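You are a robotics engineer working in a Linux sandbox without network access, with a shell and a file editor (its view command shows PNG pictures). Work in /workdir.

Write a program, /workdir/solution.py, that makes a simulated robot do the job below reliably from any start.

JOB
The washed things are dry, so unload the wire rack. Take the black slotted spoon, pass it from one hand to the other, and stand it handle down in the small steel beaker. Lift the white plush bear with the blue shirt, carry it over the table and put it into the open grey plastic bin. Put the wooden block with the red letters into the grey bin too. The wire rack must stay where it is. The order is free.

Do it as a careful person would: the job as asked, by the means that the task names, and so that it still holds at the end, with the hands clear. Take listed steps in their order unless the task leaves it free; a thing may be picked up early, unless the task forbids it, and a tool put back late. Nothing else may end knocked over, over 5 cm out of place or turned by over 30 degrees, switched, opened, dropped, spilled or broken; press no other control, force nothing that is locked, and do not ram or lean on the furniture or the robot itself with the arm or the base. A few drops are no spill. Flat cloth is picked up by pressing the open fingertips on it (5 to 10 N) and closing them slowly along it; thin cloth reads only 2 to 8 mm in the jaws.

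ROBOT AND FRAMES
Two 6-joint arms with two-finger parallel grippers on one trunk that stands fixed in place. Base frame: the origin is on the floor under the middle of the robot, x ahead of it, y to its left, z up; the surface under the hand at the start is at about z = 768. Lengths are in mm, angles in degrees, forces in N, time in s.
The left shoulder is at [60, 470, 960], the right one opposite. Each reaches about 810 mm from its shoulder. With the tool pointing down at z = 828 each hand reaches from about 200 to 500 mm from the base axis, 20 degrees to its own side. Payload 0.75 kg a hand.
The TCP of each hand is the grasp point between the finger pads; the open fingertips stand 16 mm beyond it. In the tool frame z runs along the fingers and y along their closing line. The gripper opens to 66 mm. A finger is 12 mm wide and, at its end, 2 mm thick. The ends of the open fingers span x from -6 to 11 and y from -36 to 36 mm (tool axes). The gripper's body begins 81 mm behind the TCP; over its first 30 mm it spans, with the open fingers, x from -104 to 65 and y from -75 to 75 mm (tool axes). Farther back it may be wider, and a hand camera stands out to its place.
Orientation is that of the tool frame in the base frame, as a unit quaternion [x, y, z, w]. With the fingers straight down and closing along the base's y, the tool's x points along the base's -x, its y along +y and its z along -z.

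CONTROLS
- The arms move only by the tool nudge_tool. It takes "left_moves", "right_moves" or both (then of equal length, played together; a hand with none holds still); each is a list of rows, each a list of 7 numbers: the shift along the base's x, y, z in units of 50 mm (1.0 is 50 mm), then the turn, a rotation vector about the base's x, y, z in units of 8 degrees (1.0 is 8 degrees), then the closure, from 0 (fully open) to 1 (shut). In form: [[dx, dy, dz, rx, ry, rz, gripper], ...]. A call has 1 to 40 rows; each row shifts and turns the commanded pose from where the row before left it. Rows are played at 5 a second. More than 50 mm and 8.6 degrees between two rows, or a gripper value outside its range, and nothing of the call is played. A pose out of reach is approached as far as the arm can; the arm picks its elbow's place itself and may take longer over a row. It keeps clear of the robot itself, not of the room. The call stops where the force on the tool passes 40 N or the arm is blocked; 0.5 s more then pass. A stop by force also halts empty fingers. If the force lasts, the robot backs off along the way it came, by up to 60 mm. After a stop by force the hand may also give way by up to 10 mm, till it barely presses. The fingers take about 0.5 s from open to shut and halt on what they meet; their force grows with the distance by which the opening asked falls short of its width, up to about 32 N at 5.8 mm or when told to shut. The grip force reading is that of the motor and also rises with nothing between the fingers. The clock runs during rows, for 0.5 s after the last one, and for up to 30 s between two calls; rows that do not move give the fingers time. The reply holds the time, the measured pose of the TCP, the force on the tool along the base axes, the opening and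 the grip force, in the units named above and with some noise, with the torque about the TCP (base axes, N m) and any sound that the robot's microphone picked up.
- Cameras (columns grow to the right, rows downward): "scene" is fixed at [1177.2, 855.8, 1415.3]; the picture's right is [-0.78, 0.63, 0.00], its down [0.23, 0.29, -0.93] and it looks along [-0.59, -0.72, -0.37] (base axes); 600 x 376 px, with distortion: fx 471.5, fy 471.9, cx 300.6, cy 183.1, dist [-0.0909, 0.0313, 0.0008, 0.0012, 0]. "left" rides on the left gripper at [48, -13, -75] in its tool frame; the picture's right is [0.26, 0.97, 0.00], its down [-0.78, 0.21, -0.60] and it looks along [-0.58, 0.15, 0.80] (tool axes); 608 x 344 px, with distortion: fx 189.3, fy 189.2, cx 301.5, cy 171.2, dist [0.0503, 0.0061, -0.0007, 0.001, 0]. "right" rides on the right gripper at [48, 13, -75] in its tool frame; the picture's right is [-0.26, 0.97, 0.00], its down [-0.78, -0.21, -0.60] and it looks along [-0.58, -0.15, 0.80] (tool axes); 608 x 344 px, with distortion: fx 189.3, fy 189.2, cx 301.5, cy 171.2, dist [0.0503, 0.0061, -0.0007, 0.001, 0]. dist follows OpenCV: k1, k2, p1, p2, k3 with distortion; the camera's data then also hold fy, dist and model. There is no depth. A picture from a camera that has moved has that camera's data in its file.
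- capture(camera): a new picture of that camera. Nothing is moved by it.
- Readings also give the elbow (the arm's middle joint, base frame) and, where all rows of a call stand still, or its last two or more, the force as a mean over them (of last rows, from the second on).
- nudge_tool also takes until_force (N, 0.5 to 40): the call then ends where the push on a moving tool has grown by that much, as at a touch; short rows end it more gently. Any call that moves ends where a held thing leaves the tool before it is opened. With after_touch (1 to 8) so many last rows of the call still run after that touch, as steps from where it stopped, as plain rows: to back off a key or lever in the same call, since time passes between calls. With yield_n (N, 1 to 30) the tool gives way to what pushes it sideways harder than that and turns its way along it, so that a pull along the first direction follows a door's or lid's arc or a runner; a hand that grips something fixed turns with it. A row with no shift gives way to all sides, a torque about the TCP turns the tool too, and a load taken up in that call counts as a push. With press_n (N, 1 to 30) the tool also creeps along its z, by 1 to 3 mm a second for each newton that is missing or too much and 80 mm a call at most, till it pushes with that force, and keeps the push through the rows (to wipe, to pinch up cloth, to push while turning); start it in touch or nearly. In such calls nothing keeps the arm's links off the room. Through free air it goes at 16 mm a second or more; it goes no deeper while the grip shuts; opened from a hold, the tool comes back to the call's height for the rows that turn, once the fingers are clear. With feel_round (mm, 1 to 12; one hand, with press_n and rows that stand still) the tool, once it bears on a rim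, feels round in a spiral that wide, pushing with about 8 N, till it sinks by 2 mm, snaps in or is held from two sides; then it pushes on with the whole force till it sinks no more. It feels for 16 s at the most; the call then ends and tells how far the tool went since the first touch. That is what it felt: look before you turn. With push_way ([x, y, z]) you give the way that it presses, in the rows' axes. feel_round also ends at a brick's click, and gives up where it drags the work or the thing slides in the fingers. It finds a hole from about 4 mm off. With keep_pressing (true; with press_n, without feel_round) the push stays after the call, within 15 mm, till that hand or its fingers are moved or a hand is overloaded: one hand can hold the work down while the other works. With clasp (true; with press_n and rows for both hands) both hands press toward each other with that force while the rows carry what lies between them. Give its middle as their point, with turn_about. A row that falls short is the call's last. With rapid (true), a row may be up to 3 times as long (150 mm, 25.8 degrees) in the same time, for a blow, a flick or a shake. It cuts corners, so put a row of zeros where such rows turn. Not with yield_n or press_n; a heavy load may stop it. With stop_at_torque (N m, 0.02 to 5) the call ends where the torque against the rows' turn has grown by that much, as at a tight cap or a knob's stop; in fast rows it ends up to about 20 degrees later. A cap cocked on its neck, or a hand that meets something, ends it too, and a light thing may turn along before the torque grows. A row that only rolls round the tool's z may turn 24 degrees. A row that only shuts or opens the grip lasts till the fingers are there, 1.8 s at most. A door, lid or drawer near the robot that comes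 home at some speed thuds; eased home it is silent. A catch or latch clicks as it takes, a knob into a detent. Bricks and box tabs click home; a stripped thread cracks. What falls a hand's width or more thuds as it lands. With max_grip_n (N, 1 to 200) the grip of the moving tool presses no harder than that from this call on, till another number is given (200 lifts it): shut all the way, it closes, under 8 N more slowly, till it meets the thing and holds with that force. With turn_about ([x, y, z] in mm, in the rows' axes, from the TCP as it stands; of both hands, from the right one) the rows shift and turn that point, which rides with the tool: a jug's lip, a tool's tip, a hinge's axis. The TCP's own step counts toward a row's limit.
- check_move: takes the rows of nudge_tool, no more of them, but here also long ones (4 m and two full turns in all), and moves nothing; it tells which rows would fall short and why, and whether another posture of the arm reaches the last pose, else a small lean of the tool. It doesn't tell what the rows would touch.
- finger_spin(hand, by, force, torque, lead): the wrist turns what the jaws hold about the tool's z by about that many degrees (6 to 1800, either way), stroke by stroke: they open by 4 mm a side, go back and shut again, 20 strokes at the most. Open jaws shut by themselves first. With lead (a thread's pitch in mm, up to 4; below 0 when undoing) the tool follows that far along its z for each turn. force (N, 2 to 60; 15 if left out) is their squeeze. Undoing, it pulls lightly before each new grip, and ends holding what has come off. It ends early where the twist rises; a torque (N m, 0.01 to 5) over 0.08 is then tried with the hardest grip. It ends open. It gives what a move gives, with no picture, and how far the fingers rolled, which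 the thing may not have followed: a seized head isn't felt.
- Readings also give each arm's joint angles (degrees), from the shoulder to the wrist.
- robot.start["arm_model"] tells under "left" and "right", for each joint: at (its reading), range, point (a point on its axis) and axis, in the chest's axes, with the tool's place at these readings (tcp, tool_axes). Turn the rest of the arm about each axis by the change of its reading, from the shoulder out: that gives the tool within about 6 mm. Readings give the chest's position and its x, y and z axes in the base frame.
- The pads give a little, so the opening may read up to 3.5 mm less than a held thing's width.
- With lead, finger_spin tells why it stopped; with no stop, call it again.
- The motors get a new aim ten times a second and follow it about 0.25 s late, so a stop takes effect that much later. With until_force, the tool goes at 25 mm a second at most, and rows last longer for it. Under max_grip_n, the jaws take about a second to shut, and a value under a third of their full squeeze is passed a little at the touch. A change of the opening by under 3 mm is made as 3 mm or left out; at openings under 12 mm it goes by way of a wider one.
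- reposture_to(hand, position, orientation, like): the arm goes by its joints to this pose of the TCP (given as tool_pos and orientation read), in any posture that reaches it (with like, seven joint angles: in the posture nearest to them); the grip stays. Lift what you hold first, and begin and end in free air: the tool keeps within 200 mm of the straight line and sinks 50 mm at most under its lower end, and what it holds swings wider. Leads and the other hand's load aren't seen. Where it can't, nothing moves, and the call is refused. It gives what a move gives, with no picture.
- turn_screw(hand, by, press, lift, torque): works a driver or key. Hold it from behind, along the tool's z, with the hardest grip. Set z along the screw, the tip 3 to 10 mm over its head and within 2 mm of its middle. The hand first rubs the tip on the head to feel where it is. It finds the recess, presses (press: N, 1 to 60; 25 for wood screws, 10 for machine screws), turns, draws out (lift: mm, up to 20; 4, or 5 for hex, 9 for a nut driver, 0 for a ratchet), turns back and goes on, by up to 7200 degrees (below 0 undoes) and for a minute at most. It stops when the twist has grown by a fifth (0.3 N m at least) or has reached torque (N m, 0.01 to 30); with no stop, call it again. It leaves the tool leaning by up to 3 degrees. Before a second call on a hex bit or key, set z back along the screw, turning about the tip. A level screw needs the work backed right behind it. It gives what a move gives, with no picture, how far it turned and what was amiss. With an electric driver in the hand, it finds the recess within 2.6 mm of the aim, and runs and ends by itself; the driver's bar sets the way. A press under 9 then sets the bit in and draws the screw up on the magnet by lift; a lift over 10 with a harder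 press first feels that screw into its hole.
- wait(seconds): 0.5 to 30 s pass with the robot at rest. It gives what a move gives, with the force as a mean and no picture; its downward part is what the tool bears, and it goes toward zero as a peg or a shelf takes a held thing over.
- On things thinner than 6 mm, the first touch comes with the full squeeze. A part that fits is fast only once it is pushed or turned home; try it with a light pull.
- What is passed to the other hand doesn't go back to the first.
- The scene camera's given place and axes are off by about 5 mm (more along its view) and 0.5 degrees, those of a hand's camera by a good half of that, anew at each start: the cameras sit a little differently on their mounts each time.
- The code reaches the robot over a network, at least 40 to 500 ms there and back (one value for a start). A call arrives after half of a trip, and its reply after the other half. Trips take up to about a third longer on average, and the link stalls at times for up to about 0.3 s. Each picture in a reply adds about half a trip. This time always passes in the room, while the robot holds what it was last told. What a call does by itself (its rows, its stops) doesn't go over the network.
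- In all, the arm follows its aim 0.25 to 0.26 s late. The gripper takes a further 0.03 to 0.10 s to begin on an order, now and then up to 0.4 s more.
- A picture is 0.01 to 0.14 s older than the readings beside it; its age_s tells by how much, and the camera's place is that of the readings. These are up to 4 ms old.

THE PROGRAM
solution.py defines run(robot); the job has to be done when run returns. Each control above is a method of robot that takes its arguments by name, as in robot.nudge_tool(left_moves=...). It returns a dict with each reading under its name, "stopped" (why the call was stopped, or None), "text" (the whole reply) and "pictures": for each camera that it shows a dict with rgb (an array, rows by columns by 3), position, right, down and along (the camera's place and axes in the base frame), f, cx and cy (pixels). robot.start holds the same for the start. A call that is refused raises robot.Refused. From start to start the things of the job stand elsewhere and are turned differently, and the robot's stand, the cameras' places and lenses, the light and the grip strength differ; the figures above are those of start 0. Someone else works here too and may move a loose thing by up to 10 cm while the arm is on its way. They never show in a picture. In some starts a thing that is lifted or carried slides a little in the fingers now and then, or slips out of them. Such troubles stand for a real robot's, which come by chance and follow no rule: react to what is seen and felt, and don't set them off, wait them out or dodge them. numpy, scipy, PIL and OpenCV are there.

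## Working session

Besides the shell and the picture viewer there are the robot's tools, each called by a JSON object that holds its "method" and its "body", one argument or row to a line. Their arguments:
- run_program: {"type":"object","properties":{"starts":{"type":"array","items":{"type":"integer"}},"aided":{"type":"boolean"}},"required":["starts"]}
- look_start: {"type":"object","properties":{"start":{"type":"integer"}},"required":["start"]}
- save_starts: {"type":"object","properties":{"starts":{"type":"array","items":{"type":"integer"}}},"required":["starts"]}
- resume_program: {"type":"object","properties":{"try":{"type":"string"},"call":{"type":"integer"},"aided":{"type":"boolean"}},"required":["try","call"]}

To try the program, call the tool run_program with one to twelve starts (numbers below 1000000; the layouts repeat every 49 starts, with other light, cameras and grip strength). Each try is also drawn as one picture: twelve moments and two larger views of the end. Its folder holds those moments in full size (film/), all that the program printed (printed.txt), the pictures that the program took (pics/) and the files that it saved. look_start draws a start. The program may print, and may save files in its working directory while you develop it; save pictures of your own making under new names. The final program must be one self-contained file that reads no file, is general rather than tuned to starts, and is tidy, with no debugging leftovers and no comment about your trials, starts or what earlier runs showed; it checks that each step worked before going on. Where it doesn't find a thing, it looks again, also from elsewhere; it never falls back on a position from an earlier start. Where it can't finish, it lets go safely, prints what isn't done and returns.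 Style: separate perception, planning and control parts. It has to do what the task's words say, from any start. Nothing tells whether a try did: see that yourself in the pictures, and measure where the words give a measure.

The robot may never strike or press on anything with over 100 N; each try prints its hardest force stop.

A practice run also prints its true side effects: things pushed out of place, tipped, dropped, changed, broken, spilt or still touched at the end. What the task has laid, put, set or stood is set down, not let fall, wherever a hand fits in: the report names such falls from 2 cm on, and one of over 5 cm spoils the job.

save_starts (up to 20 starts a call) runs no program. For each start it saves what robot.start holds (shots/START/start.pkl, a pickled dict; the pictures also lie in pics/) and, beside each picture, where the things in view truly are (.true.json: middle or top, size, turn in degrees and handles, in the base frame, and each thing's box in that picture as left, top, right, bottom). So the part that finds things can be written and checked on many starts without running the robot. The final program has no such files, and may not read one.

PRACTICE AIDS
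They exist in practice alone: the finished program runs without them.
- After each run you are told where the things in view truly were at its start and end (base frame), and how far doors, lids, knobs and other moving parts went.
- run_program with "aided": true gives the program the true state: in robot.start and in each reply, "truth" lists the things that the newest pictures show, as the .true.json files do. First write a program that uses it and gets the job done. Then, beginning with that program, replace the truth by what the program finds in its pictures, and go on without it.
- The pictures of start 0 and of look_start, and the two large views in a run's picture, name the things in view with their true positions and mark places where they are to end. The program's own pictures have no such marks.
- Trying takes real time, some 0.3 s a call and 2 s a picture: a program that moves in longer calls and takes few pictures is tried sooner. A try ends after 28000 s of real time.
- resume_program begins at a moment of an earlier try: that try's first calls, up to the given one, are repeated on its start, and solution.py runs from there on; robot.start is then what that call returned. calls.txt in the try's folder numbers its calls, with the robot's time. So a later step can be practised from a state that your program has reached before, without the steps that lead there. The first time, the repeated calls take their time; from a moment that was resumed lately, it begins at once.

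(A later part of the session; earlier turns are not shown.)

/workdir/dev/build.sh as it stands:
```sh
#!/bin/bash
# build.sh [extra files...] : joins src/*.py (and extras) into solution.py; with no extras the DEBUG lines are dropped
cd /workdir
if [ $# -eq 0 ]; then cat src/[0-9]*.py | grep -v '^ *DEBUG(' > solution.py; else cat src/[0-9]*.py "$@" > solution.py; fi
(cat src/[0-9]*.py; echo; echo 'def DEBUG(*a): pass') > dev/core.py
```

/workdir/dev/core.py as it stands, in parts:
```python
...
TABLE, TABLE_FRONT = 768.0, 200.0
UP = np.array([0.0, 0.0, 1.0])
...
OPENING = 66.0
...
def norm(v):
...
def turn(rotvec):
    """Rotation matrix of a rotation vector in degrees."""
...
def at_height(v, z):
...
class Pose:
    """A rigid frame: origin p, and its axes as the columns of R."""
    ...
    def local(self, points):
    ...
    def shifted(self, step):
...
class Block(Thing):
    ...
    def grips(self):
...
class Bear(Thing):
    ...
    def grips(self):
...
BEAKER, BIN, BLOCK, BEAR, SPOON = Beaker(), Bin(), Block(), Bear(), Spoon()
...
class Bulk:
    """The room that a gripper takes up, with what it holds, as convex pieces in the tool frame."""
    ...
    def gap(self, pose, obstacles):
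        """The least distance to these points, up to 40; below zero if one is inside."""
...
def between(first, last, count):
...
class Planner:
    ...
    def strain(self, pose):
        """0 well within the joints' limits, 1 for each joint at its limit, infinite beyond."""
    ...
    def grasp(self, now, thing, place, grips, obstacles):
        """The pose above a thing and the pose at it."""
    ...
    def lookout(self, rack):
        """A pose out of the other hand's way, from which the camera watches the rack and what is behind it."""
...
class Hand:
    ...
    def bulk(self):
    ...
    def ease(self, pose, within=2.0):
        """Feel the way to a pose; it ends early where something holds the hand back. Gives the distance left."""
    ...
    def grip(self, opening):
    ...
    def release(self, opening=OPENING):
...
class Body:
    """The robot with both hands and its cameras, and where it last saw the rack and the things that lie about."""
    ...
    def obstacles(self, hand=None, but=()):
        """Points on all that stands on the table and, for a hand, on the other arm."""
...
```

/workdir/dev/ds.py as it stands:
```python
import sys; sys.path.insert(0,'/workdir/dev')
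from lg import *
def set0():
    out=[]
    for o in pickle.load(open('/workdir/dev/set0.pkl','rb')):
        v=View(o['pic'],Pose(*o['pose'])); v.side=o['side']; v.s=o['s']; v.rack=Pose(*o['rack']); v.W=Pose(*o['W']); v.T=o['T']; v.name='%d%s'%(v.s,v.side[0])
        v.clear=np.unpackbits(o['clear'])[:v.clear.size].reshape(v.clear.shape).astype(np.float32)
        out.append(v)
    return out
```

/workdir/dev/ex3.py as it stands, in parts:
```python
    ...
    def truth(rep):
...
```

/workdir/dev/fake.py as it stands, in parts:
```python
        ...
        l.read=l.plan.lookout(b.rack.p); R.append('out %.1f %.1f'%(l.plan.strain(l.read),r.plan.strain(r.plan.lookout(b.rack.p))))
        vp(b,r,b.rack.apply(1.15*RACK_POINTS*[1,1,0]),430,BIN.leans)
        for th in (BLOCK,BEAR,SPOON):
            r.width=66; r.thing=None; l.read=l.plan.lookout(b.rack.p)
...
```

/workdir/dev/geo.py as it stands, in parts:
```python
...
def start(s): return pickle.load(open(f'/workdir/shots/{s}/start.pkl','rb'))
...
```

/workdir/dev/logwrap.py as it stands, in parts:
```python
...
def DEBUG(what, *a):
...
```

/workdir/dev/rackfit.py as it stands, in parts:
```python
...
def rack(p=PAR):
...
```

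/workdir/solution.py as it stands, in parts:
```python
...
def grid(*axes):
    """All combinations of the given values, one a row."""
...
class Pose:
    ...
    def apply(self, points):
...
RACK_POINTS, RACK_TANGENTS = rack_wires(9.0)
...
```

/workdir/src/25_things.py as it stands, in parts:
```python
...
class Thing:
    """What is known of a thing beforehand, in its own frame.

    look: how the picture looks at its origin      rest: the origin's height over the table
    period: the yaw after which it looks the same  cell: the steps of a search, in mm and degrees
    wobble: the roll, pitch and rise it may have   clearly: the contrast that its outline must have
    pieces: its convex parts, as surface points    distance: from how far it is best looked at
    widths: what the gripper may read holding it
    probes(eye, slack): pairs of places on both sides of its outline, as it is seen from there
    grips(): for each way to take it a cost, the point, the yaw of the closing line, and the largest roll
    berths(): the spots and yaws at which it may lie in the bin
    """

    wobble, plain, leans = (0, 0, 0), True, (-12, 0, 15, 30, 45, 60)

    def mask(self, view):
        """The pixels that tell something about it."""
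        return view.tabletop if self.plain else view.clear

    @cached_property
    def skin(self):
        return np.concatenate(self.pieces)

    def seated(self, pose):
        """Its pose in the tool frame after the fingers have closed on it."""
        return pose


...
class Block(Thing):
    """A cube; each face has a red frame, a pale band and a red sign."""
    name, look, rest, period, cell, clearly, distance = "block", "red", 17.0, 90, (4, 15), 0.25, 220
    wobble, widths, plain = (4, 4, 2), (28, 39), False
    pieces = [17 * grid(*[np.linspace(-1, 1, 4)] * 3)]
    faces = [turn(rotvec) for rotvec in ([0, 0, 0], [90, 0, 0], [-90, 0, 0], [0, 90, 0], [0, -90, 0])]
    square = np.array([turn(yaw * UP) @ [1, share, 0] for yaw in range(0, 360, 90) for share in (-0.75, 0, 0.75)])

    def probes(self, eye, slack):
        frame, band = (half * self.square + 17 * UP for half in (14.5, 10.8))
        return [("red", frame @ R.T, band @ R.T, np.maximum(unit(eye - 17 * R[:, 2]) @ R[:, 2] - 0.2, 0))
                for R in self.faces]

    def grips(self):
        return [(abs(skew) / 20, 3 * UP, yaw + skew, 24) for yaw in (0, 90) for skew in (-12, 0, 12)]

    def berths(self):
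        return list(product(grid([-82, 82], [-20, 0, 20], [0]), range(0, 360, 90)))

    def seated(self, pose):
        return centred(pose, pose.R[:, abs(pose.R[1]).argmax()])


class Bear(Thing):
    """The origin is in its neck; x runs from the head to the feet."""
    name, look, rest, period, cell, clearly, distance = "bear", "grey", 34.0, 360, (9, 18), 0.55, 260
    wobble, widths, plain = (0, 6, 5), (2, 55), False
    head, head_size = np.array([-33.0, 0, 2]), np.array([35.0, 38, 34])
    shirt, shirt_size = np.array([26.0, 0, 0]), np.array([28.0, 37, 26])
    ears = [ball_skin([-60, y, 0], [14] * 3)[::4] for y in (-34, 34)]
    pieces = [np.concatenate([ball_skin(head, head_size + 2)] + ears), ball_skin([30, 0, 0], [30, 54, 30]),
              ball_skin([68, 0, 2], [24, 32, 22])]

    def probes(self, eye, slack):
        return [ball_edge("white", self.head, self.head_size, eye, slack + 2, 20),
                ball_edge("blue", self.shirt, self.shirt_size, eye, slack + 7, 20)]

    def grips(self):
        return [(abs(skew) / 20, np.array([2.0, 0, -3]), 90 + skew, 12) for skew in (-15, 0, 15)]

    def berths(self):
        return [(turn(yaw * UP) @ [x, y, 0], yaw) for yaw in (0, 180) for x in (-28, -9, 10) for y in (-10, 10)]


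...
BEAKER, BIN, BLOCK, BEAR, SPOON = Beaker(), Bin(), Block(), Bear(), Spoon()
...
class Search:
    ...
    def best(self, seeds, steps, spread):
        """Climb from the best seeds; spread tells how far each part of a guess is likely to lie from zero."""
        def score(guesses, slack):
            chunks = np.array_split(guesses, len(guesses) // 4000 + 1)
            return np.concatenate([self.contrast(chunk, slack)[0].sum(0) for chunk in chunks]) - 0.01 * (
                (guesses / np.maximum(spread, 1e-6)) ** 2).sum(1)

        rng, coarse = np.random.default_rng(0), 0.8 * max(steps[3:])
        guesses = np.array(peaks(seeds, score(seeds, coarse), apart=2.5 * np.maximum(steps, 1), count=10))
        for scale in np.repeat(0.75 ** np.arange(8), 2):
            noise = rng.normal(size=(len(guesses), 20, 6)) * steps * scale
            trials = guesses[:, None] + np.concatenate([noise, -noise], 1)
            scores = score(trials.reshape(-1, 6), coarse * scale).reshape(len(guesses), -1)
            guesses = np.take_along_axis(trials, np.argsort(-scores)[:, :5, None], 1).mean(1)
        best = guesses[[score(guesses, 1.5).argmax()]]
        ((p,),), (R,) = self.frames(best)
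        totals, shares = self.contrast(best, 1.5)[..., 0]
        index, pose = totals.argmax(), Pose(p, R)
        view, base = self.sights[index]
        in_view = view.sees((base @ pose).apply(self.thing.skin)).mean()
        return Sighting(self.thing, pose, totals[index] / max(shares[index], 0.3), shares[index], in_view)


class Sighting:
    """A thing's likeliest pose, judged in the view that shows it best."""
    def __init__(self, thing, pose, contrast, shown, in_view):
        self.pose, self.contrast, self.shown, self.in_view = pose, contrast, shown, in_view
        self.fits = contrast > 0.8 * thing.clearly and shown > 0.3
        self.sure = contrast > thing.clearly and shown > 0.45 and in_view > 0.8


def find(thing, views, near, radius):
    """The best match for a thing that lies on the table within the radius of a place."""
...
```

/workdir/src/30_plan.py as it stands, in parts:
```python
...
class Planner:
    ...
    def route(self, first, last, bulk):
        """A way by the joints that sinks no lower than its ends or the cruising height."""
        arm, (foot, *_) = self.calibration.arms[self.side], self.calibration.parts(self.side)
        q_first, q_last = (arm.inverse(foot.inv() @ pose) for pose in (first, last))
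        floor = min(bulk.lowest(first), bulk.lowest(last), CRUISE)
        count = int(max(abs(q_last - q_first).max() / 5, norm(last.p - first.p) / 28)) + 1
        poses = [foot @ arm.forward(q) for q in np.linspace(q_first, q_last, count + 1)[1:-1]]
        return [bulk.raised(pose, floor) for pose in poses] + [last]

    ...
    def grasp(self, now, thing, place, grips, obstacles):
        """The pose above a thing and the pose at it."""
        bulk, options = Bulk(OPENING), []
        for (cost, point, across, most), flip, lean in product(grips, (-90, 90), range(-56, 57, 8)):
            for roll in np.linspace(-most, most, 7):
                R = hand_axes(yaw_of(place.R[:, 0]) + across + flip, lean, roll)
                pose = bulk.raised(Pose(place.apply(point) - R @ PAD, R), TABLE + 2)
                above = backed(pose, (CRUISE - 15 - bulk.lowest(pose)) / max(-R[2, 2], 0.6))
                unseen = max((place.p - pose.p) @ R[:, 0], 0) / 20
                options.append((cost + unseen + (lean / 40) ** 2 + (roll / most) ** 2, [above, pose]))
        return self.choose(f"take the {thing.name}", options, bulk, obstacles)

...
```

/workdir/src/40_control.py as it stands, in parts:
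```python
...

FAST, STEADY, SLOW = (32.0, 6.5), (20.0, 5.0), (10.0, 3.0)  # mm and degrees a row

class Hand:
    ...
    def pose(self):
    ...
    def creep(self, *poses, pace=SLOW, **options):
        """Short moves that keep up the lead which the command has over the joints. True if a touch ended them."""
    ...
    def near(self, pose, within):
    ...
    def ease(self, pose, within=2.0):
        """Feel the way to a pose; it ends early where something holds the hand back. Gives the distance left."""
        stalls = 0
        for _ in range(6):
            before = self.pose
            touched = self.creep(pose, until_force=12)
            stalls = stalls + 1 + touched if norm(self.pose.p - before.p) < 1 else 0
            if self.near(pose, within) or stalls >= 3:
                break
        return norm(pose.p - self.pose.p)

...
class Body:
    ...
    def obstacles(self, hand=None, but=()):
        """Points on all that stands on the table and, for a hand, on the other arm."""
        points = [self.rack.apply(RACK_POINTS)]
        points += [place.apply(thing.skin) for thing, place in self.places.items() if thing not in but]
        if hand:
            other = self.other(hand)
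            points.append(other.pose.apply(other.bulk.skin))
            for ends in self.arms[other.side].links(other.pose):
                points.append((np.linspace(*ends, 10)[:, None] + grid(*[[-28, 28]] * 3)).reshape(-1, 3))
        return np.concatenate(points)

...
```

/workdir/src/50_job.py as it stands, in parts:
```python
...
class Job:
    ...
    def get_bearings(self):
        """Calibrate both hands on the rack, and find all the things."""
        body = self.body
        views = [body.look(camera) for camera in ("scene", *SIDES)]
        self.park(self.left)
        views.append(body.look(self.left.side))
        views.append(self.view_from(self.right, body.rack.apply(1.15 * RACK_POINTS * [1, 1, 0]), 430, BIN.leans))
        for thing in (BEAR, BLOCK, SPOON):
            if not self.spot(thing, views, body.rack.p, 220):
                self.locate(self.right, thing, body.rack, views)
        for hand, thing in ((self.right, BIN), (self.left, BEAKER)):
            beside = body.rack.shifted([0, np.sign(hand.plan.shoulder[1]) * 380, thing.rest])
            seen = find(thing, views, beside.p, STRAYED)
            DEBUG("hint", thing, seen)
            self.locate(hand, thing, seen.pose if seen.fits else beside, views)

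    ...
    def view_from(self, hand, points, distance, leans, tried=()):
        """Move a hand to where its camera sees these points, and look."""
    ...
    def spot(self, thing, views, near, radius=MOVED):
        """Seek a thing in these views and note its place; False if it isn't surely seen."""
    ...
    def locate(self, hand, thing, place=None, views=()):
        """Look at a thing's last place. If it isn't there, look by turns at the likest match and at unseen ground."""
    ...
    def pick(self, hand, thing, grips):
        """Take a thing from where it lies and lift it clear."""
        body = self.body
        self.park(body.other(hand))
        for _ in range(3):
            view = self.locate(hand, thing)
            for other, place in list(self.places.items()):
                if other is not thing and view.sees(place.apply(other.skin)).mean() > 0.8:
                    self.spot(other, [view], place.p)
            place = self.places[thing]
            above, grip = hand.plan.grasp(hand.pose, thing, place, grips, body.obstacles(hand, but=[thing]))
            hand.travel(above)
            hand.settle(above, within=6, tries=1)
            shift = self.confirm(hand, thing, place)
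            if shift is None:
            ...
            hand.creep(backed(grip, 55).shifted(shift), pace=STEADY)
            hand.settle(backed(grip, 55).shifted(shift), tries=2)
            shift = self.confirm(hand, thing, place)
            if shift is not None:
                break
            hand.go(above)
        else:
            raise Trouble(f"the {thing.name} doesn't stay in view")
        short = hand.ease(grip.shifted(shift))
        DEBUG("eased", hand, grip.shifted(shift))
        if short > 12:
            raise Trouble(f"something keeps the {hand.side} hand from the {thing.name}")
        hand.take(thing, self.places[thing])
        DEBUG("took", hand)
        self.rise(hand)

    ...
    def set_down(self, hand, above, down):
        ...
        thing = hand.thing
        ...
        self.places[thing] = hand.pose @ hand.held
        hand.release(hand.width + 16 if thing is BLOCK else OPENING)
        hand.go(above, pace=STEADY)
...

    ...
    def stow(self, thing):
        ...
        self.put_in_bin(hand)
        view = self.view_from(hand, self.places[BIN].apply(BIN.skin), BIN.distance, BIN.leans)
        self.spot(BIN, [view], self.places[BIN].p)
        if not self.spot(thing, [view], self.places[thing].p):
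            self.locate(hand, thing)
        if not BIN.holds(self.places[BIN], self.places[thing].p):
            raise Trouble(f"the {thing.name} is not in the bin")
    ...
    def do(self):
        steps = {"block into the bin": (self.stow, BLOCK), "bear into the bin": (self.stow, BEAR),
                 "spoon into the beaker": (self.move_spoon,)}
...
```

```bash
cd /workdir && python - <<'EOF'
def sub(path, old, new, count=1):
    s=open(path).read(); assert s.count(old)>=1, (path, old); open(path,'w').write(s.replace(old,new,count))
sub('src/25_things.py',"wobble, plain, leans = (0, 0, 0), True, (-12, 0, 15, 30, 45, 60)","wobble, core, plain, leans = (0, 0, 0), 1.0, True, (-12, 0, 15, 30, 45, 60)")
sub('src/25_things.py',"wobble, widths, plain = (0, 6, 5), (2, 55), False","wobble, widths, core, plain = (0, 6, 5), (2, 55), 0.88, False")
sub('src/40_control.py',"place.apply(thing.skin) for thing","place.apply(thing.core * thing.skin) for thing")
sub('src/50_job.py',"body.rack.apply(1.15 * RACK_POINTS * [1, 1, 0]), 430, BIN.leans","body.rack.apply(RACK_POINTS * [1, 1, 0]), 400, BIN.leans")
sub('dev/fake.py',"b.rack.apply(1.15*RACK_POINTS*[1,1,0]),430","b.rack.apply(RACK_POINTS*[1,1,0]),400")
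EOF
dev/build.sh dev/logwrap.py; (python dev/fake.py "[0,1,7,9]" > /tmp/f1.txt & python dev/fake.py "[11,14,19]" > /tmp/f2.txt; wait; cat /tmp/f1.txt /tmp/f2.txt); python -m pyflakes solution.py 2>&1 | head
```

```text
0 [ 567. -461.] out 0.0 0.0 | look 1.5/40/15@500 | take 2.9/6/33 | rise 0.4/19/33 | set 0.8/16/20 | take 0.6/13/16 | rise 0.1/20/16 | set 0.9/17/14 | look 1.4/40/55@574 | take 0.2/19/9 | rise 1.0/15/9 | take 0.1/40/66 | flip1 [400.  10. 966.] | look 0.2/40/40@380 | stand 0.3/40/16 3.3s
1 [ 426. -551.] out 0.0 0.0 | look 1.5/40/15@500 | take 2.2/7/11 | rise 0.7/20/11 | set 0.4/19/0 | take 0.6/13/16 | rise 0.1/20/16 | set 0.8/18/8 | look 1.2/40/55@574 | take 0.0/18/8 | rise 0.9/15/8 | take 0.1/40/66 | flip1 [400.  10. 966.] | look 0.2/40/50@380 | stand 0.4/40/18 2.8s
7 [ 395. -442.] out 0.0 0.0 | look 1.6/40/30@500 | take 3.9/7/41 | rise 0.9/19/41 | set 0.8/16/27 | take 0.6/13/16 | rise 0.1/20/16 | set 0.9/19/8 | look 1.0/40/55@463 | take 0.6/13/6 | rise 1.0/15/6 | take 0.2/40/76 | flip1 [400.  10. 951.] | look 0.1/40/50@380 | stand 0.4/40/20 3.1s
9 [ 408. -437.] out 0.0 0.0 | look 1.6/40/15@500 | take 3.0/6/33 | rise 0.5/19/33 | set 0.8/16/20 | take 0.6/13/16 | rise 0.1/20/16 | set 0.8/19/8 | look 0.9/40/55@463 | take 0.3/19/9 | rise 1.0/15/9 | take 0.1/40/66 | flip1 [400.  10. 966.] | look 0.4/40/60@380 | stand 0.3/40/16 1.7s
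11 [ 531. -581.] out 0.0 0.0 | look 1.5/40/15@500 | take 2.3/8/16 | rise 0.6/22/16 | set 0.2/16/0 | take 0.6/13/16 | rise 0.1/20/16 | set 1.1/18/8 | look 1.7/40/55@703 | take 0.1/18/8 | rise 0.9/15/8 | take 0.1/40/66 | flip1 [400.  10. 966.] | look 0.2/40/50@380 | stand 0.9/40/26 3.8s
14 [ 560. -600.] out 0.0 0.0 | look 1.4/40/15@500 | take 2.0/7/11 | rise 0.3/21/11 | set 0.6/19/0 | take 0.6/13/16 | rise 0.1/20/16 | set 1.0/18/14 | look 2.0/40/55@703 | take 0.0/18/8 | rise 0.9/15/8 | take 0.1/40/66 | flip1 [400.  10. 966.] | look 0.2/40/40@380 | stand 0.3/40/16 2.9s
19 [ 472. -423.] out 0.0 0.0 | look 1.6/40/30@500 | take 3.9/7/41 | rise 0.9/19/41 | set 0.9/16/27 | take 0.6/13/16 | rise 0.1/20/16 | set 0.8/19/8 | look 0.8/40/55@463 | take 0.6/13/6 | rise 1.0/15/6 | take 0.2/40/76 | flip1 [400.  10. 951.] | look 0.3/40/60@380 | stand 0.4/40/20 2.9s
python3.13: No module named pyflakes
```

```bash
cd /workdir && cat > /tmp/t.py <<'EOF'
import sys; sys.path.insert(0,'/workdir/dev')
from t_find import *
import core, geo
class Fake:
    def __init__(s,st): s.start=st
for s in (0,1,7):
  for bear in (1,0):
    st=geo.start(s); T=geo.truth(s); b=Body(Fake(st)); r,l=b.hands['right'],b.hands['left']; l.read=l.plan.lookout([400,0,0])
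    b.rack=Pose(at_height(T['wire rack']['centre'],TABLE),turn([0,0,-1]))
    if bear: b.places[BEAR]=b.rack@Pose([53,-59,38],turn([0,0,59]))
    b.places[BLOCK]=b.rack@Pose([60,80,17]); b.places[SPOON]=b.rack@Pose([-126,19,12],turn([0,0,187])@turn([0,7.5,0]))
    ob=b.obstacles(r,but=[BLOCK]); a,g=r.plan.grasp(r.pose,BLOCK,b.places[BLOCK],BLOCK.grips(),ob); bulk=Bulk(66)
    for p in between(a,g,6)[2:]:
        d=np.array([bulk.gap(p,o[None]) for o in ob]); i=d.argmin(); print('   ',round(d[i]),b.rack.local(ob[i]),p.local(ob[i]))
    print(s,bear,g.R[:,2].round(2)*100,g.R[:,1]*100,r.plan.strain(g))
EOF
python /tmp/t.py
```

```text
    7 [-143.7    62.53  108.  ] [-123.11   -8.1   -88.3 ]
    7 [-143.7    62.53  108.  ] [-123.11   -8.1  -118.27]
    10 [-143.7    88.38  108.  ] [-123.11  -33.7  -144.65]
    6 [65.27 10.87 45.6 ] [ 21.03  65.82 -23.35]
0 1 [ 53.  13. -84.] [  5.65 -99.14 -11.8 ] 0.004735095807702501
    31 [-143.7    62.53  108.  ] [-147.3    -5.41  -75.28]
    19 [-42.37 161.   108.  ] [-54.73 -97.2  -48.7 ]
    14 [-12.6  161.    95.03] [-32.8  -93.86 -52.91]
    9 [53.69 32.1   2.5 ] [-9.88 49.3  11.62]
0 0 [ 41.  13. -90.] [  3.93 -99.11 -12.71] 0.17851131588671865
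    40 [142.24 -32.1    3.96] [-110.24   81.4    94.04]
    32 [143.7   45.07 107.4 ] [-19.43  95.61 -22.33]
    16 [143.7   45.07 107.4 ] [-19.43  95.61 -48.1 ]
    7 [98.5  80.23  7.2 ] [ 1.44 36.36 22.94]
1 1 [ 14.  14. -98.] [98.98 -3.66 13.78] 0.23057284210676085
    40 [142.24 -32.1    3.96] [ 82.2  114.81  93.78]
    30 [ 24.97 161.   107.4 ] [-19.52 -92.94 -22.72]
    16 [ 24.97 161.   107.4 ] [-19.52 -92.94 -48.49]
    10 [ 12.   161.    86.15] [-35.33 -90.26 -55.21]
1 0 [ 14.  14. -98.] [  0.21 -99.05 -13.78] 0.23335947752172445
    26 [-76.71 161.   108.  ] [ 51.16 101.82 -37.81]
    19 [-42.37 161.   108.  ] [ 24.86  98.75 -49.19]
    15 [-12.6  161.    95.03] [ 10.38  94.71 -53.62]
    7 [-28.72  35.98  29.02] [ 65.17 -34.69 -64.44]
7 1 [ 64.  13. -76.] [-7.22 99.17 10.66] 0.7021498429060824
    40 [142.24 -32.1    3.96] [ 75.71 120.62  87.78]
    40 [142.24 -32.1    3.96] [ 75.71 120.62  58.62]
    22 [44.74 32.1   2.5 ] [-18.41  51.62  32.32]
    9 [53.69 32.1   2.5 ] [-9.81 52.62  5.42]
7 0 [ 26.  40. -88.] [  9.62 -91.54 -39.1 ] 0.8738994554893315
```

```bash
cd /workdir && python - <<'EOF'
def sub(path, old, new, count=1):
    s=open(path).read(); assert s.count(old)>=1, (path, old); open(path,'w').write(s.replace(old,new,count))
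sub('src/25_things.py',"wobble, core, plain, leans = (0, 0, 0), 1.0, True, (-12, 0, 15, 30, 45, 60)","wobble, core, plain, leans, opening = (0, 0, 0), 1.0, True, (-12, 0, 15, 30, 45, 60), OPENING")
sub('src/25_things.py',"wobble, widths, plain = (4, 4, 2), (28, 39), False","wobble, widths, plain, opening = (4, 4, 2), (28, 39), False, 55")
sub('src/25_things.py',"return [(abs(skew) / 20, 3 * UP, yaw + skew, 24) for yaw in (0, 90) for skew in (-12, 0, 12)]","return [(abs(skew) / 15, 2 * UP, yaw + skew, 18) for yaw in (0, 90) for skew in (-7, 0, 7)]")
sub('src/30_plan.py',"bulk, options = Bulk(OPENING), []\n        for (cost, point","bulk, options = Bulk(thing.opening), []\n        for (cost, point")
sub('src/50_job.py',"        short = hand.ease(grip.shifted(shift))\n","        hand.opening = thing.opening\n        short = hand.ease(grip.shifted(shift))\n")
sub('src/50_job.py',"hand.release(hand.width + 16 if thing is BLOCK else OPENING)","hand.release(thing.opening)")
EOF
dev/build.sh dev/logwrap.py; sed 's/for th in (BLOCK,BEAR,SPOON)/for th in (BEAR,BLOCK,SPOON)/' dev/fake.py > /tmp/fake2.py; (python dev/fake.py "[0,1,7,9,11,14,19,21]" > /tmp/f1.txt & python /tmp/fake2.py "[0,1,7,9,11,14,19,21]" > /tmp/f2.txt; wait; cut -c1-190 /tmp/f1.txt /tmp/f2.txt)
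```

```text
0 [ 567. -461.] out 0.0 0.0 | look 1.5/40/15@500 | take 2.1/8/25 | rise 0.8/19/25 | set 0.6/19/20 | take 0.6/13/16 | rise 0.1/20/16 | set 0.9/16/14 | look 1.4/40/55@574 | take 0.2/19/9 | ris
1 [ 426. -551.] out 0.0 0.0 | look 1.5/40/15@500 | take 1.6/8/17 | rise 0.7/19/17 | set 0.5/16/20 | take 0.6/13/16 | rise 0.1/20/16 | set 1.1/19/8 | look 1.2/40/55@574 | take 0.0/18/8 | rise
7 [ 395. -442.] out 0.0 0.0 | look 1.6/40/30@500 | take 3.6/8/48 | rise 1.6/12/48 | set 1.4/14/27 | take 0.6/13/16 | rise 0.1/20/16 | set 0.9/20/8 | look 1.0/40/55@463 | take 0.6/13/6 | rise
9 [ 408. -437.] out 0.0 0.0 | look 1.6/40/15@500 | take 2.2/9/20 | rise 0.7/22/20 | set 0.4/19/14 | take 0.6/13/16 | rise 0.1/20/16 | set 1.1/19/8 | look 0.9/40/55@463 | take 0.3/19/9 | rise
11 [ 531. -581.] out 0.0 0.0 | look 1.5/40/15@500 | take 1.6/8/17 | rise 0.7/19/17 | set 0.4/19/14 | take 0.6/13/16 | rise 0.1/20/16 | set 0.8/19/8 | look 1.7/40/55@703 | take 0.1/18/8 | ris
14 [ 560. -600.] out 0.0 0.0 | look 1.4/40/15@500 | take 1.6/11/18 | rise 0.2/19/18 | set 0.3/16/0 | take 0.6/13/16 | rise 0.1/20/16 | set 1.0/18/14 | look 2.0/40/55@703 | take 0.0/18/8 | ri
19 [ 472. -423.] out 0.0 0.0 | look 1.6/40/30@500 | take 3.6/8/48 | rise 1.6/12/48 | set 1.4/14/27 | take 0.6/13/16 | rise 0.1/20/16 | set 0.8/20/8 | look 0.8/40/55@463 | take 0.6/13/6 | ris
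21 [ 341. -390.] out 0.0 0.0 | look 1.6/40/30@500 | take 2.2/9/20 | rise 0.7/22/20 | set 0.6/19/14 | take 0.6/13/16 | rise 0.1/20/16 | set 0.8/19/8 | look 0.6/40/45@463 | take 0.3/19/9 | ris
0 [ 567. -461.] out 0.0 0.0 | look 1.5/40/15@500 | take 0.6/13/16 | rise 0.1/20/16 | set 0.2/18/16 | look 1.4/40/55@574 | take 1.3/11/27 | rise 0.4/21/27 | set 2.2/11/0 | take 0.2/19/9 | ris
1 [ 426. -551.] out 0.0 0.0 | look 1.5/40/15@500 | take 0.6/13/16 | rise 0.1/20/16 | set 0.3/18/8 | look 1.2/40/55@574 | take 0.8/13/14 | rise 0.4/20/14 | set 1.3/11/8 | take 0.0/18/8 | rise
7 [ 395. -442.] out 0.0 0.0 | look 1.6/40/30@500 | take 0.6/13/16 | rise 0.1/20/16 | set 0.3/18/8 | look 1.0/40/55@463 | take 2.4/11/30 | rise 0.7/22/30 | set 2.2/10/8 | take 0.6/13/6 | rise
9 [ 408. -437.] out 0.0 0.0 | look 1.6/40/15@500 | take 0.6/13/16 | rise 0.1/20/16 | set 0.3/18/8 | look 0.9/40/55@463 | take 1.4/11/27 | rise 0.5/21/27 | set 2.4/8/8 | take 0.3/19/9 | rise 
11 [ 531. -581.] out 0.0 0.0 | look 1.5/40/15@500 | take 0.6/13/16 | rise 0.1/20/16 | set 0.3/18/8 | look 1.7/40/55@703 | take 0.9/13/14 | rise 0.5/20/14 | set 1.4/12/0 | take 0.1/18/8 | ris
14 [ 560. -600.] out 0.0 0.0 | look 1.4/40/15@500 | take 0.6/13/16 | rise 0.1/20/16 | set 0.2/18/16 | look 2.0/40/55@703 | take 0.7/13/12 | rise 0.3/21/12 | set 1.4/12/8 | take 0.0/18/8 | ri
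19 [ 472. -423.] out 0.0 0.0 | look 1.6/40/30@500 | take 0.6/13/16 | rise 0.1/20/16 | set 0.3/18/8 | look 0.8/40/55@463 | take 2.4/11/30 | rise 0.8/22/30 | set 2.1/14/0 | take 0.6/13/6 | ris
21 [ 341. -390.] out 0.0 0.0 | look 1.6/40/30@500 | take 0.6/13/16 | rise 0.1/20/16 | set 0.4/18/8 | look 0.6/40/45@463 | take 1.4/11/27 | rise 0.6/21/27 | set 2.7/12/0 | take 0.3/19/9 | ris
```

```bash
cd /workdir && python - <<'EOF'
def sub(path, old, new, count=1):
    s=open(path).read(); assert s.count(old)>=1, (path, old); open(path,'w').write(s.replace(old,new,count))
sub('src/25_things.py',"grid([-82, 82], [-20, 0, 20], [0])","grid([-85, 85], [-36, -18, 0, 18, 36], [0])")
sub('src/25_things.py',"for x in (-28, -9, 10) for","for x in (-28, 8) for")
sub('src/50_job.py','''{"block into the bin": (self.stow, BLOCK), "bear into the bin": (self.stow, BEAR),''','''{"bear into the bin": (self.stow, BEAR), "block into the bin": (self.stow, BLOCK),''')
EOF
cp /tmp/fake2.py dev/fake.py; dev/build.sh dev/logwrap.py; python dev/fake.py "[0,9]" | cut -c1-250; python -c "import ast;ast.parse(open('solution.py').read())"
```

```text
0 [ 567. -461.] out 0.0 0.0 | look 1.5/40/15@500 | take 0.6/13/16 | rise 0.1/20/16 | set 0.2/17/16 | look 1.4/40/55@574 | take 1.3/11/27 | rise 0.4/21/27 | set 2.0/11/8 | take 0.2/19/9 | rise 1.0/15/9 | take 0.1/40/66 | flip1 [400.  10. 966.] | look 
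9 [ 408. -437.] out 0.0 0.0 | look 1.6/40/15@500 | take 0.6/13/16 | rise 0.1/20/16 | set 0.3/20/8 | look 0.9/40/55@463 | take 1.4/11/27 | rise 0.5/21/27 | set 2.1/9/8 | take 0.3/19/9 | rise 1.0/15/9 | take 0.1/40/66 | flip1 [400.  10. 966.] | look 0.
```

{"method": "run_program", "body": {
  "starts": [2],
  "aided": true
}}

```text
start 2: the program ran to its end; ended at 408 s after 150 calls; force stops 0; side effects: none; picture: runs/009_start2/film.png
truly, at the start (base frame, mm): slotted spoon middle [291.0, -96.0, 779.0], turned -84.0 degrees; steel beaker top [394.0, 123.0, 771.0], turned 20.0 degrees; plush toy middle [476.0, -174.0, 802.0]; grey toy bin top [337.0, -565.0, 772.0], turned 101.0 degrees; letter block middle [482.0, -35.0, 785.0], turned -90.0 degrees; steel beaker middle [394.0, 123.0, 818.0], turned 20.0 degrees; wire rack middle [422.0, -115.0, 823.0], turned -91.0 degrees; grey toy bin middle [337.0, -565.0, 805.0], turned 101.0 degrees
truly, at the end (base frame, mm): slotted spoon middle [564.0, -415.0, 773.0], turned 147.0 degrees; steel beaker top [394.0, 123.0, 771.0], turned 20.0 degrees; plush toy middle [353.0, -581.0, 802.0]; letter block middle [320.0, -487.0, 789.0], turned 11.0 degrees; grey toy bin middle [337.0, -565.0, 805.0], turned 101.0 degrees; steel beaker middle [394.0, 123.0, 818.0], turned 20.0 degrees; wire rack middle [422.0, -115.0, 823.0], turned -91.0 degrees
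e spoon is not to be seen in the right hand
  [123 318s] take the spoon over left cost 0.1 gap 40 [-42  70 104 -98  32  15] z [ 21 -89 -41]
  [127 326s] held spoon c 0.85 s 0.26 v 0.16 NO [403.8   5.9 962.7] err [-1.2  2.8 -0.6 -1.4] change [-0.2 -6.5  1.6] tip [45.9  0.7 -2.1] tilt 54/57
  [127 326s] held spoon c 0.84 s 0.26 v 0.17 NO [403.3   7.  962.1] err [-1.8  3.9 -1.  -1.2] change [-1.4 -7.6  1.6] tip [45.7  0.1  1.1] tilt 53/57
Trouble: the spoon is not to be seen in the right hand
  [128 334s] take the spoon over left cost 0.1 gap 40 [-42  71 104 -98  32  15] z [ 21 -89 -41]
  [132 342s] held spoon c 0.84 s 0.26 v 0.16 NO [404.2   6.  963.4] err [-0.8  2.9  0.1 -0.4] change [ 0.7 -6.5  1.4] tip [45.9  0.8 -2.2] tilt 54/57
  [132 342s] held spoon c 0.43 s 1.00 v 1.00 NO [411.1  -2.8 894.4] err [  7.6  -6.6 -72.7  -3.2] change [20.6 49.9 -9.3] tip [ 45.9   5.4 -36. ] tilt 110/57
Trouble: the spoon is not to be seen in the right hand
  [133 351s] take the spoon over left cost 0.1 gap 40 [-42  71 104 -98  32  15] z [ 21 -89 -41]
  [137 359s] held spoon c 0.82 s 0.26 v 0.18 NO [403.6   6.1 961.6] err [-1.4  3.  -0.6  0.4] change [-0.9 -6.7  0.9] tip [46.1 -0.1 -0.7] tilt 54/57
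  [137 359s] held spoon c 0.84 s 0.26 v 0.16 NO [404.    5.2 962.6] err [-0.9  2.1  0.3  0.1] change [ 3.3 -6.1  0.2] tip [45.9  0.5 -3. ] tilt 54/57
Trouble: the spoon is not to be seen in the right hand
  [138 367s] take the spoon over left cost 0.1 gap 40 [-42  71 104 -98  32  15] z [ 21 -89 -41]
  [142 376s] held spoon c 0.82 s 0.26 v 0.18 NO [403.6   6.2 960.8] err [-1.4  4.1 -1.4  0.2] change [ 1.3 -6.9  0.4] tip [45.9 -0.1  0.3] tilt 53/57
  [142 376s] held spoon c 0.82 s 0.26 v 0.18 NO [403.6   6.2 960.6] err [-1.4  4.1 -1.6  0.2] change [ 1.  -6.7  0.5] tip [45.9 -0.   0. ] tilt 53/57
Trouble: the spoon is not to be seen in the right hand
  [143 384s] set the spoon down right cost 0.4 gap 40 [  2  44  74  -1  60 -59] z [   0    0 -100]
    [146] stopped: stopped in row 4 (right hand): the force on the tool changed by as much as was asked; the commanded pose now lies on the row's line, as far along as t
    [147] stopped: stopped in row 2 (right hand): the force on the tool changed by as much as was asked; the commanded pose now lies on the row's line, as far along as t
  [147 401s] eased right [-0.2 -0.3  0.1 -1.9  0.1 -2.6] F [11.7 -0.8  1.2]
    [148] TRUTH slotted spoon [564.0, -410.0, 805.0] -> [564.0, -415.0, 773.0] 147.0 91
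Not done: spoon into the beaker
cpu 41 s
```

```bash
cd /workdir; head -75 runs/009_start2/printed.txt | cut -c1-200; python dev/show.py 009_start2 127
```

```text
  [8 14s] spot bear c 0.67 s 1.00 v 1.00 sure [ 475.5 -159.7  802.7] err [0.6 0.6 0.7 0.4]
  [8 14s] spot block c 0.22 s 0.54 v 0.53 fits [484.1 -19.8 783.5] err [ 0.7  1.7 -1.5  2.7]
  [10 19s] spot block c 0.11 s 1.00 v 1.00 NO [482.9 -31.7 784.9] err [ -0.5 -10.3  -0.1 -21.3]
  [11 19s] hint block c 0.28 s 0.96 v 0.94 sure [484.5 -20.1 783.8] err [ 1.1  1.4 -1.2  2.1]
  [13 29s] spot block c 0.33 s 1.00 v 1.00 sure [484.4 -20.5 785.2] err [1.1 0.9 0.2 0.5]
  [13 29s] spot spoon c 0.64 s 0.61 v 0.67 fits [291.4 -79.3 778. ] err [-3.7 -0.5 -3.4  0.1]
  [15 45s] spot spoon c 0.70 s 0.94 v 1.00 sure [294.3 -79.1 775.8] err [-0.8 -0.2 -5.5  0.8]
  [15 45s] hint bin c 0.74 s 0.59 v 0.92 sure [ 334.9 -550.9  843. ] err [ 5.7 -2.   0.   1. ]
  [17 51s] spot bin c 0.75 s 0.41 v 0.85 fits [ 332.2 -551.7  843. ] err [ 3.  -2.8  0.   0.3]
  [18 51s] hint bin c 0.72 s 0.58 v 0.92 sure [ 334.7 -551.4  843. ] err [ 5.5 -2.6  0.   1. ]
  [20 56s] spot bin c 0.94 s 0.39 v 0.83 fits [ 327.9 -554.   843. ] err [-1.3 -5.1  0.   0.5]
  [20 56s] hint bin c 0.68 s 0.58 v 0.92 sure [ 334.8 -552.1  843. ] err [ 5.6 -3.2  0.   1.2]
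  [22 66s] spot bin c 0.87 s 0.70 v 0.86 sure [ 328.8 -553.4  843. ] err [-0.4 -4.6  0.   0.5]
  [22 66s] hint beaker c 0.80 s 1.00 v 0.84 sure [397.  139.4 868. ] err [-1.1  1.4  0.   0. ]
  [24 70s] spot beaker c 0.89 s 1.00 v 1.00 sure [396.7 140.9 868. ] err [-1.4  2.8  0.   0. ]
  [27 80s] spot bear c 0.77 s 1.00 v 0.99 sure [ 475.  -161.2  805.6] err [ 0.  -0.8  3.6  3.8]
  [27 80s] spot block c 0.30 s 0.84 v 0.88 sure [485.2 -21.  784.9] err [ 1.8  0.4 -0.1 -0.9]
  [27 80s] spot spoon c 0.69 s 0.81 v 1.00 sure [291.3 -78.2 776.7] err [-3.7  0.5 -4.7  0.1]
  [27 80s] take the bear right cost 0.7 gap 12 [ 35  45  82   4  38 -30] z [ 20  20 -96]
  [30 87s] confirm bear c 0.59 s 0.95 v 0.96 sure [ 477.4 -161.7  806.7] err [ 2.5 -1.4  4.7 -3.3]
  [33 91s] confirm bear c 0.66 s 0.78 v 0.84 sure [ 474.7 -161.8  807.8] err [-0.2 -1.5  5.8 -2.7]
  [34 95s] eased right [-0.2  0.3  0.2 -0.4  0.2 -0.9] F [-12.6  -9.5   4. ]
  [35 98s] took right width 10.8 [ 5.3 -0.2 -1.4]
  [37 104s] set the bear down right cost 0.5 gap 20 [-16  68 122 -14  33  68] z [  4 -13 -99]
  [43 118s] hint bin c 0.69 s 0.53 v 0.90 sure [ 336.7 -557.2  843. ] err [ 7.5 -8.3  0.   1.1]
  [45 126s] eased right [-0.  -0.1 -0.3  0.5 -1.2 -3.7] F [0.2 0.7 9. ]
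    [46] TRUTH plush toy [350.0, -580.0, 800.0] -> [353.0, -581.0, 801.0] None None
  [50 138s] spot bin c 0.86 s 0.76 v 0.89 sure [ 327.7 -553.3  843. ] err [-1.5 -4.4  0.   0.6]
  [50 138s] spot bear c 0.67 s 1.00 v 1.00 sure [ 341.3 -567.5  806.8] err [ -3.6  -2.3   4.8 -90.6]
  [53 152s] spot block c 0.44 s 1.00 v 1.00 sure [484.4 -20.1 785.1] err [1.  1.4 0.1 0.8]
  [53 152s] take the block right cost 0.9 gap 13 [  45   25   46    2   55 -138] z [ 14  21 -97]
  [55 160s] confirm block c 0.46 s 1.00 v 1.00 sure [484.5 -20.1 784.9] err [ 1.2  1.4 -0.1  1. ]
  [58 164s] confirm block c 0.70 s 1.00 v 1.00 sure [484.6 -19.9 784.1] err [ 1.2  1.6 -0.9  0.6]
    [59] stopped: stopped in row 1 (right hand): the force on the tool changed by as much as was asked; the commanded pose now lies on the row's line, as far along as t
    [60] stopped: stopped in row 2 (right hand): the force on the tool changed by as much as was asked; the commanded pose now lies on the row's line, as far along as t
    [61] stopped: stopped in row 2 (right hand): the force on the tool changed by as much as was asked; the commanded pose now lies on the row's line, as far along as t
    [62] stopped: stopped in row 2 (right hand): the force on the tool changed by as much as was asked; the commanded pose now lies on the row's line, as far along as t
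    [63] stopped: stopped in row 2 (right hand): the force on the tool changed by as much as was asked; the commanded pose now lies on the row's line, as far along as t
  [63 171s] eased right [ 0.1 -0.3  0.  -6.5 -9.3 45.5] F [-7.1 -8.9 -0.7]
Trouble: something keeps the right hand from the block
  [68 180s] spot block c 0.33 s 1.00 v 1.00 sure [484.6 -21.1 784.8] err [ 1.2  0.4 -0.2 -0.2]
  [68 180s] spot spoon c 0.64 s 0.83 v 1.00 sure [293.5 -79.7 774.5] err [-1.5 -1.  -7.1  1. ]
  [68 180s] take the block right cost 0.9 gap 13 [  46   26   46    2   55 -137] z [ 14  20 -97]
  [71 184s] confirm block c 0.45 s 1.00 v 1.00 sure [484.3 -20.5 784.6] err [ 1.   1.  -0.4 -0.1]
  [75 189s] confirm block c 0.68 s 1.00 v 1.00 sure [484.7 -19.9 783.7] err [ 1.4  1.5 -1.3  0.6]
    [76] stopped: stopped in row 5 (right hand): the force on the tool changed by as much as was asked; the commanded pose now lies on the row's line, as far along as t
    [77] stopped: stopped in row 2 (right hand): the force on the tool changed by as much as was asked; the commanded pose now lies on the row's line, as far along as t
    [78] stopped: stopped in row 3 (right hand): the force on the tool changed by as much as was asked; the commanded pose now lies on the row's line, as far along as t
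    [79] stopped: stopped in row 2 (right hand): the force on the tool changed by as much as was asked; the commanded pose now lies on the row's line, as far along as t
    [80] stopped: stopped in row 2 (right hand): the force on the tool changed by as much as was asked; the commanded pose now lies on the row's line, as far along as t
    [81] stopped: stopped in row 2 (right hand): the force on the tool changed by as much as was asked; the commanded pose now lies on the row's line, as far along as t
  [81 200s] eased right [ 0.3 -0.3  0.  -1.1 -1.2  6.7] F [ 5.3  5.2 -1. ]
    [82] TRUTH letter block [482.0, -35.0, 785.0] -> [482.0, -34.0, 789.0] -88.0 13
  [82 201s] took right width 32.9 [ 2.6  0.  16.2]
  [84 207s] set the block down right cost 0.9 gap 16 [ -3  74 129  -2  35  75] z [   0    0 -100]
  [93 236s] hint bin c 0.38 s 0.72 v 0.98 fits [ 333.9 -550.8  843. ] err [ 4.8 -2.   0.   1.1]
    [95] stopped: stopped in row 6 (right hand): the force on the tool changed by as much as was asked; the commanded pose now lies on the row's line, as far along as t
    [96] stopped: stopped in row 2 (right hand): the force on the tool changed by as much as was asked; the commanded pose now lies on the row's line, as far along as t
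    [97] stopped: stopped in row 2 (right hand): the force on the tool changed by as much as was asked; the commanded pose now lies on the row's line, as far along as t
    [98] stopped: stopped in row 2 (right hand): the force on the tool changed by as much as was asked; the commanded pose now lies on the row's line, as far along as t
    [99] stopped: stopped in row 2 (right hand): the force on the tool changed by as much as was asked; the commanded pose now lies on the row's line, as far along as t
  [99 248s] eased right [ 0.1 -1.2  0.1  3.6 -1.1  6.2] F [-4.   1.3  0.4]
  [104 260s] spot bin c 0.87 s 0.76 v 0.89 sure [ 329.9 -552.6  843. ] err [ 0.7 -3.7  0.   0.8]
  [104 260s] spot block c 0.09 s 0.59 v 0.75 NO [ 222.3 -378.4  785. ] err [-91.3  92.2  -4.  -14.9]
  [106 264s] spot block c 0.51 s 1.00 v 1.00 sure [ 316.  -472.9  784.8] err [ 2.5 -2.3 -4.2 -0.5]
  [109 275s] spot spoon c 0.60 s 0.81 v 1.00 sure [292.3 -79.  779.1] err [-2.7 -0.3 -2.4  0.6]
  [109 275s] spot beaker c 0.94 s 1.00 v 1.00 sure [396.1 137.1 868. ] err [-2.1 -0.9  0.   0. ]
  [109 275s] take the spoon right cost 0.1 gap 14 [  51   38   70    5   64 -138] z [-14  -1 -99]
  [111 283s] confirm spoon c 0.59 s 0.94 v 1.00 fits [295.8 -78.5 779. ] err [ 0.8  0.3 -2.5  0.3]
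  [114 286s] confirm spoon c 0.55 s 1.00 v 1.00 fits [294.4 -77.8 778.9] err [-0.6  1.  -2.6  0.5]
  [115 290s] eased right [-0.1  0.4 -0.2 -1.5 -0.1 -0.2] F [3.3 4.3 6.2]
  [116 292s] took right width 9.3 [-50.6   0.   20.4]
  [118 298s] take the spoon over left cost 0.1 gap 40 [-42  70 104 -98  32  15] z [ 21 -89 -41]
  [122 309s] held spoon c 0.83 s 0.26 v 0.17 NO [402.7   7.  963.5] err [-2.3  3.8 -0.7 -0.8] change [-1.3 -7.2  1.5] tip [45.9  0.4  0.4] tilt 53/57
  [122 309s] held spoon c 0.83 s 0.26 v 0.17 NO [402.7   6.9 963.4] err [-2.3  3.8 -0.8 -0.9] change [-0.5 -7.   1.3] tip [46.   0.5  0. ] tilt 53/57
```

View /workdir/view/a.png

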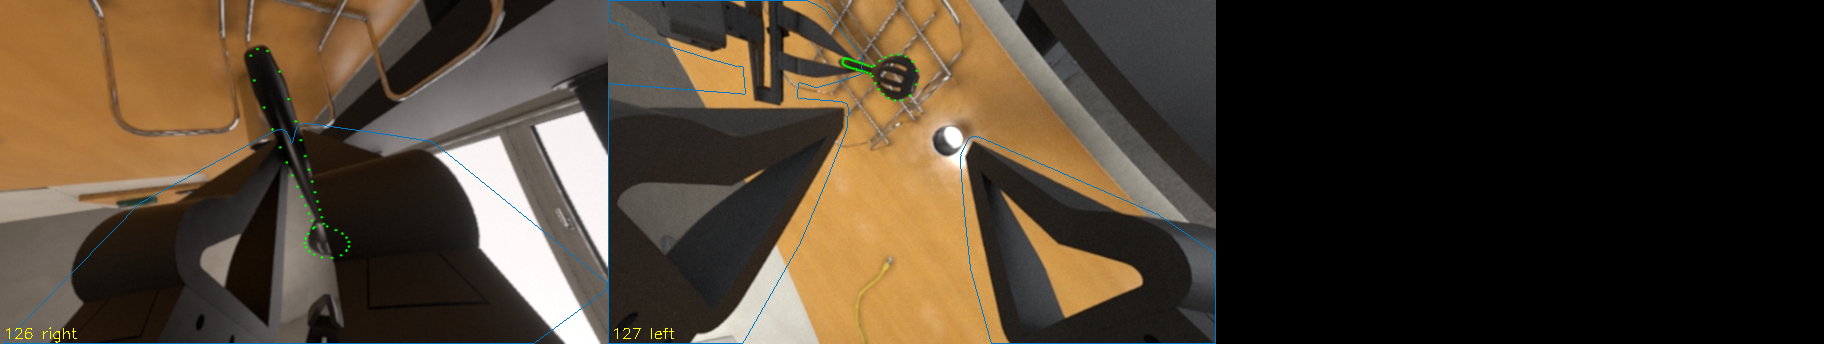

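```bash
cd /workdir && python - <<'EOF'
def sub(path, old, new, count=1):
    s=open(path).read(); assert s.count(old)>=1, (path, old); open(path,'w').write(s.replace(old,new,count))
p='src/25_things.py'
sub(p,'''        return Sighting(self.thing, pose, totals[index] / max(shares[index], 0.3), shares[index], in_view)''','''        return Sighting(self.thing, pose, totals[index] / max(shares[index], 0.3), shares[index], in_view)''')
sub(p,'''        self.fits = contrast > 0.8 * thing.clearly and shown > 0.3
        self.sure = contrast > thing.clearly and shown > 0.45 and in_view > 0.8''','''        self.fits = contrast > 0.8 * thing.clearly
        self.sure = contrast * min(shown / 0.6, 1) > thing.clearly and in_view > 0.8''')
p='src/40_control.py'
sub(p,'''        stalls = 0
        for _ in range(6):
            before = self.pose
            touched = self.creep(pose, until_force=12)
            stalls = stalls + 1 + touched if norm(self.pose.p - before.p) < 1 else 0
            if self.near(pose, within) or stalls >= 3:
                break''','''        stalls, force = 0, 20
        for _ in range(7):
            before = self.pose
            touched = self.creep(pose, until_force=force)
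            force = min(force + 9 * touched, 38)  # the joints' friction can feel like a touch
            stalls = stalls + 1 + touched if norm(self.pose.p - before.p) < 1 else 0
            if self.near(pose, within) or stalls >= 3:
                break''')
sub(p,"(32.0, 6.5), (20.0, 5.0), (10.0, 3.0)","(38.0, 8.0), (24.0, 7.0), (10.0, 3.0)")
p='src/50_job.py'
sub(p,'''        view = self.view_from(hand, self.places[BIN].apply(BIN.skin), BIN.distance, BIN.leans)
        self.spot(BIN, [view], self.places[BIN].p)
        if not self.spot(thing, [view], self.places[thing].p):
            self.locate(hand, thing)
''','''        self.locate(hand, thing)
''')
sub(p,'''            if not self.spot(thing, views, body.rack.p, 220):
                self.locate(self.right, thing, body.rack, views)
''','''            seen = find(thing, views, body.rack.p, 220)
            DEBUG("hint", thing, seen)
            if seen.fits:
                self.places[thing] = seen.pose
            else:
                self.locate(self.right, thing, seen.pose, views)
''')
sub('src/30_plan.py',"int(max(abs(q_last - q_first).max() / 5, norm(last.p - first.p) / 28)) + 1","int(max(abs(q_last - q_first).max() / 6.5, norm(last.p - first.p) / 33)) + 1")
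EOF
echo "RESUME = ('009_start2', 118, lambda job: print(job.attempt(job.move_spoon)))" > /tmp/res.py; dev/build.sh dev/logwrap.py /tmp/res.py; sed -n '117,121p' runs/009_start2/calls.txt; python dev/show.py 009_start2 10 13 17 20 43 93 104
```

```text
117 296.1 s nudge_tool
118 297.6 s nudge_tool
119 302.3 s nudge_tool
120 309.3 s nudge_tool
121 309.6 s capture
```

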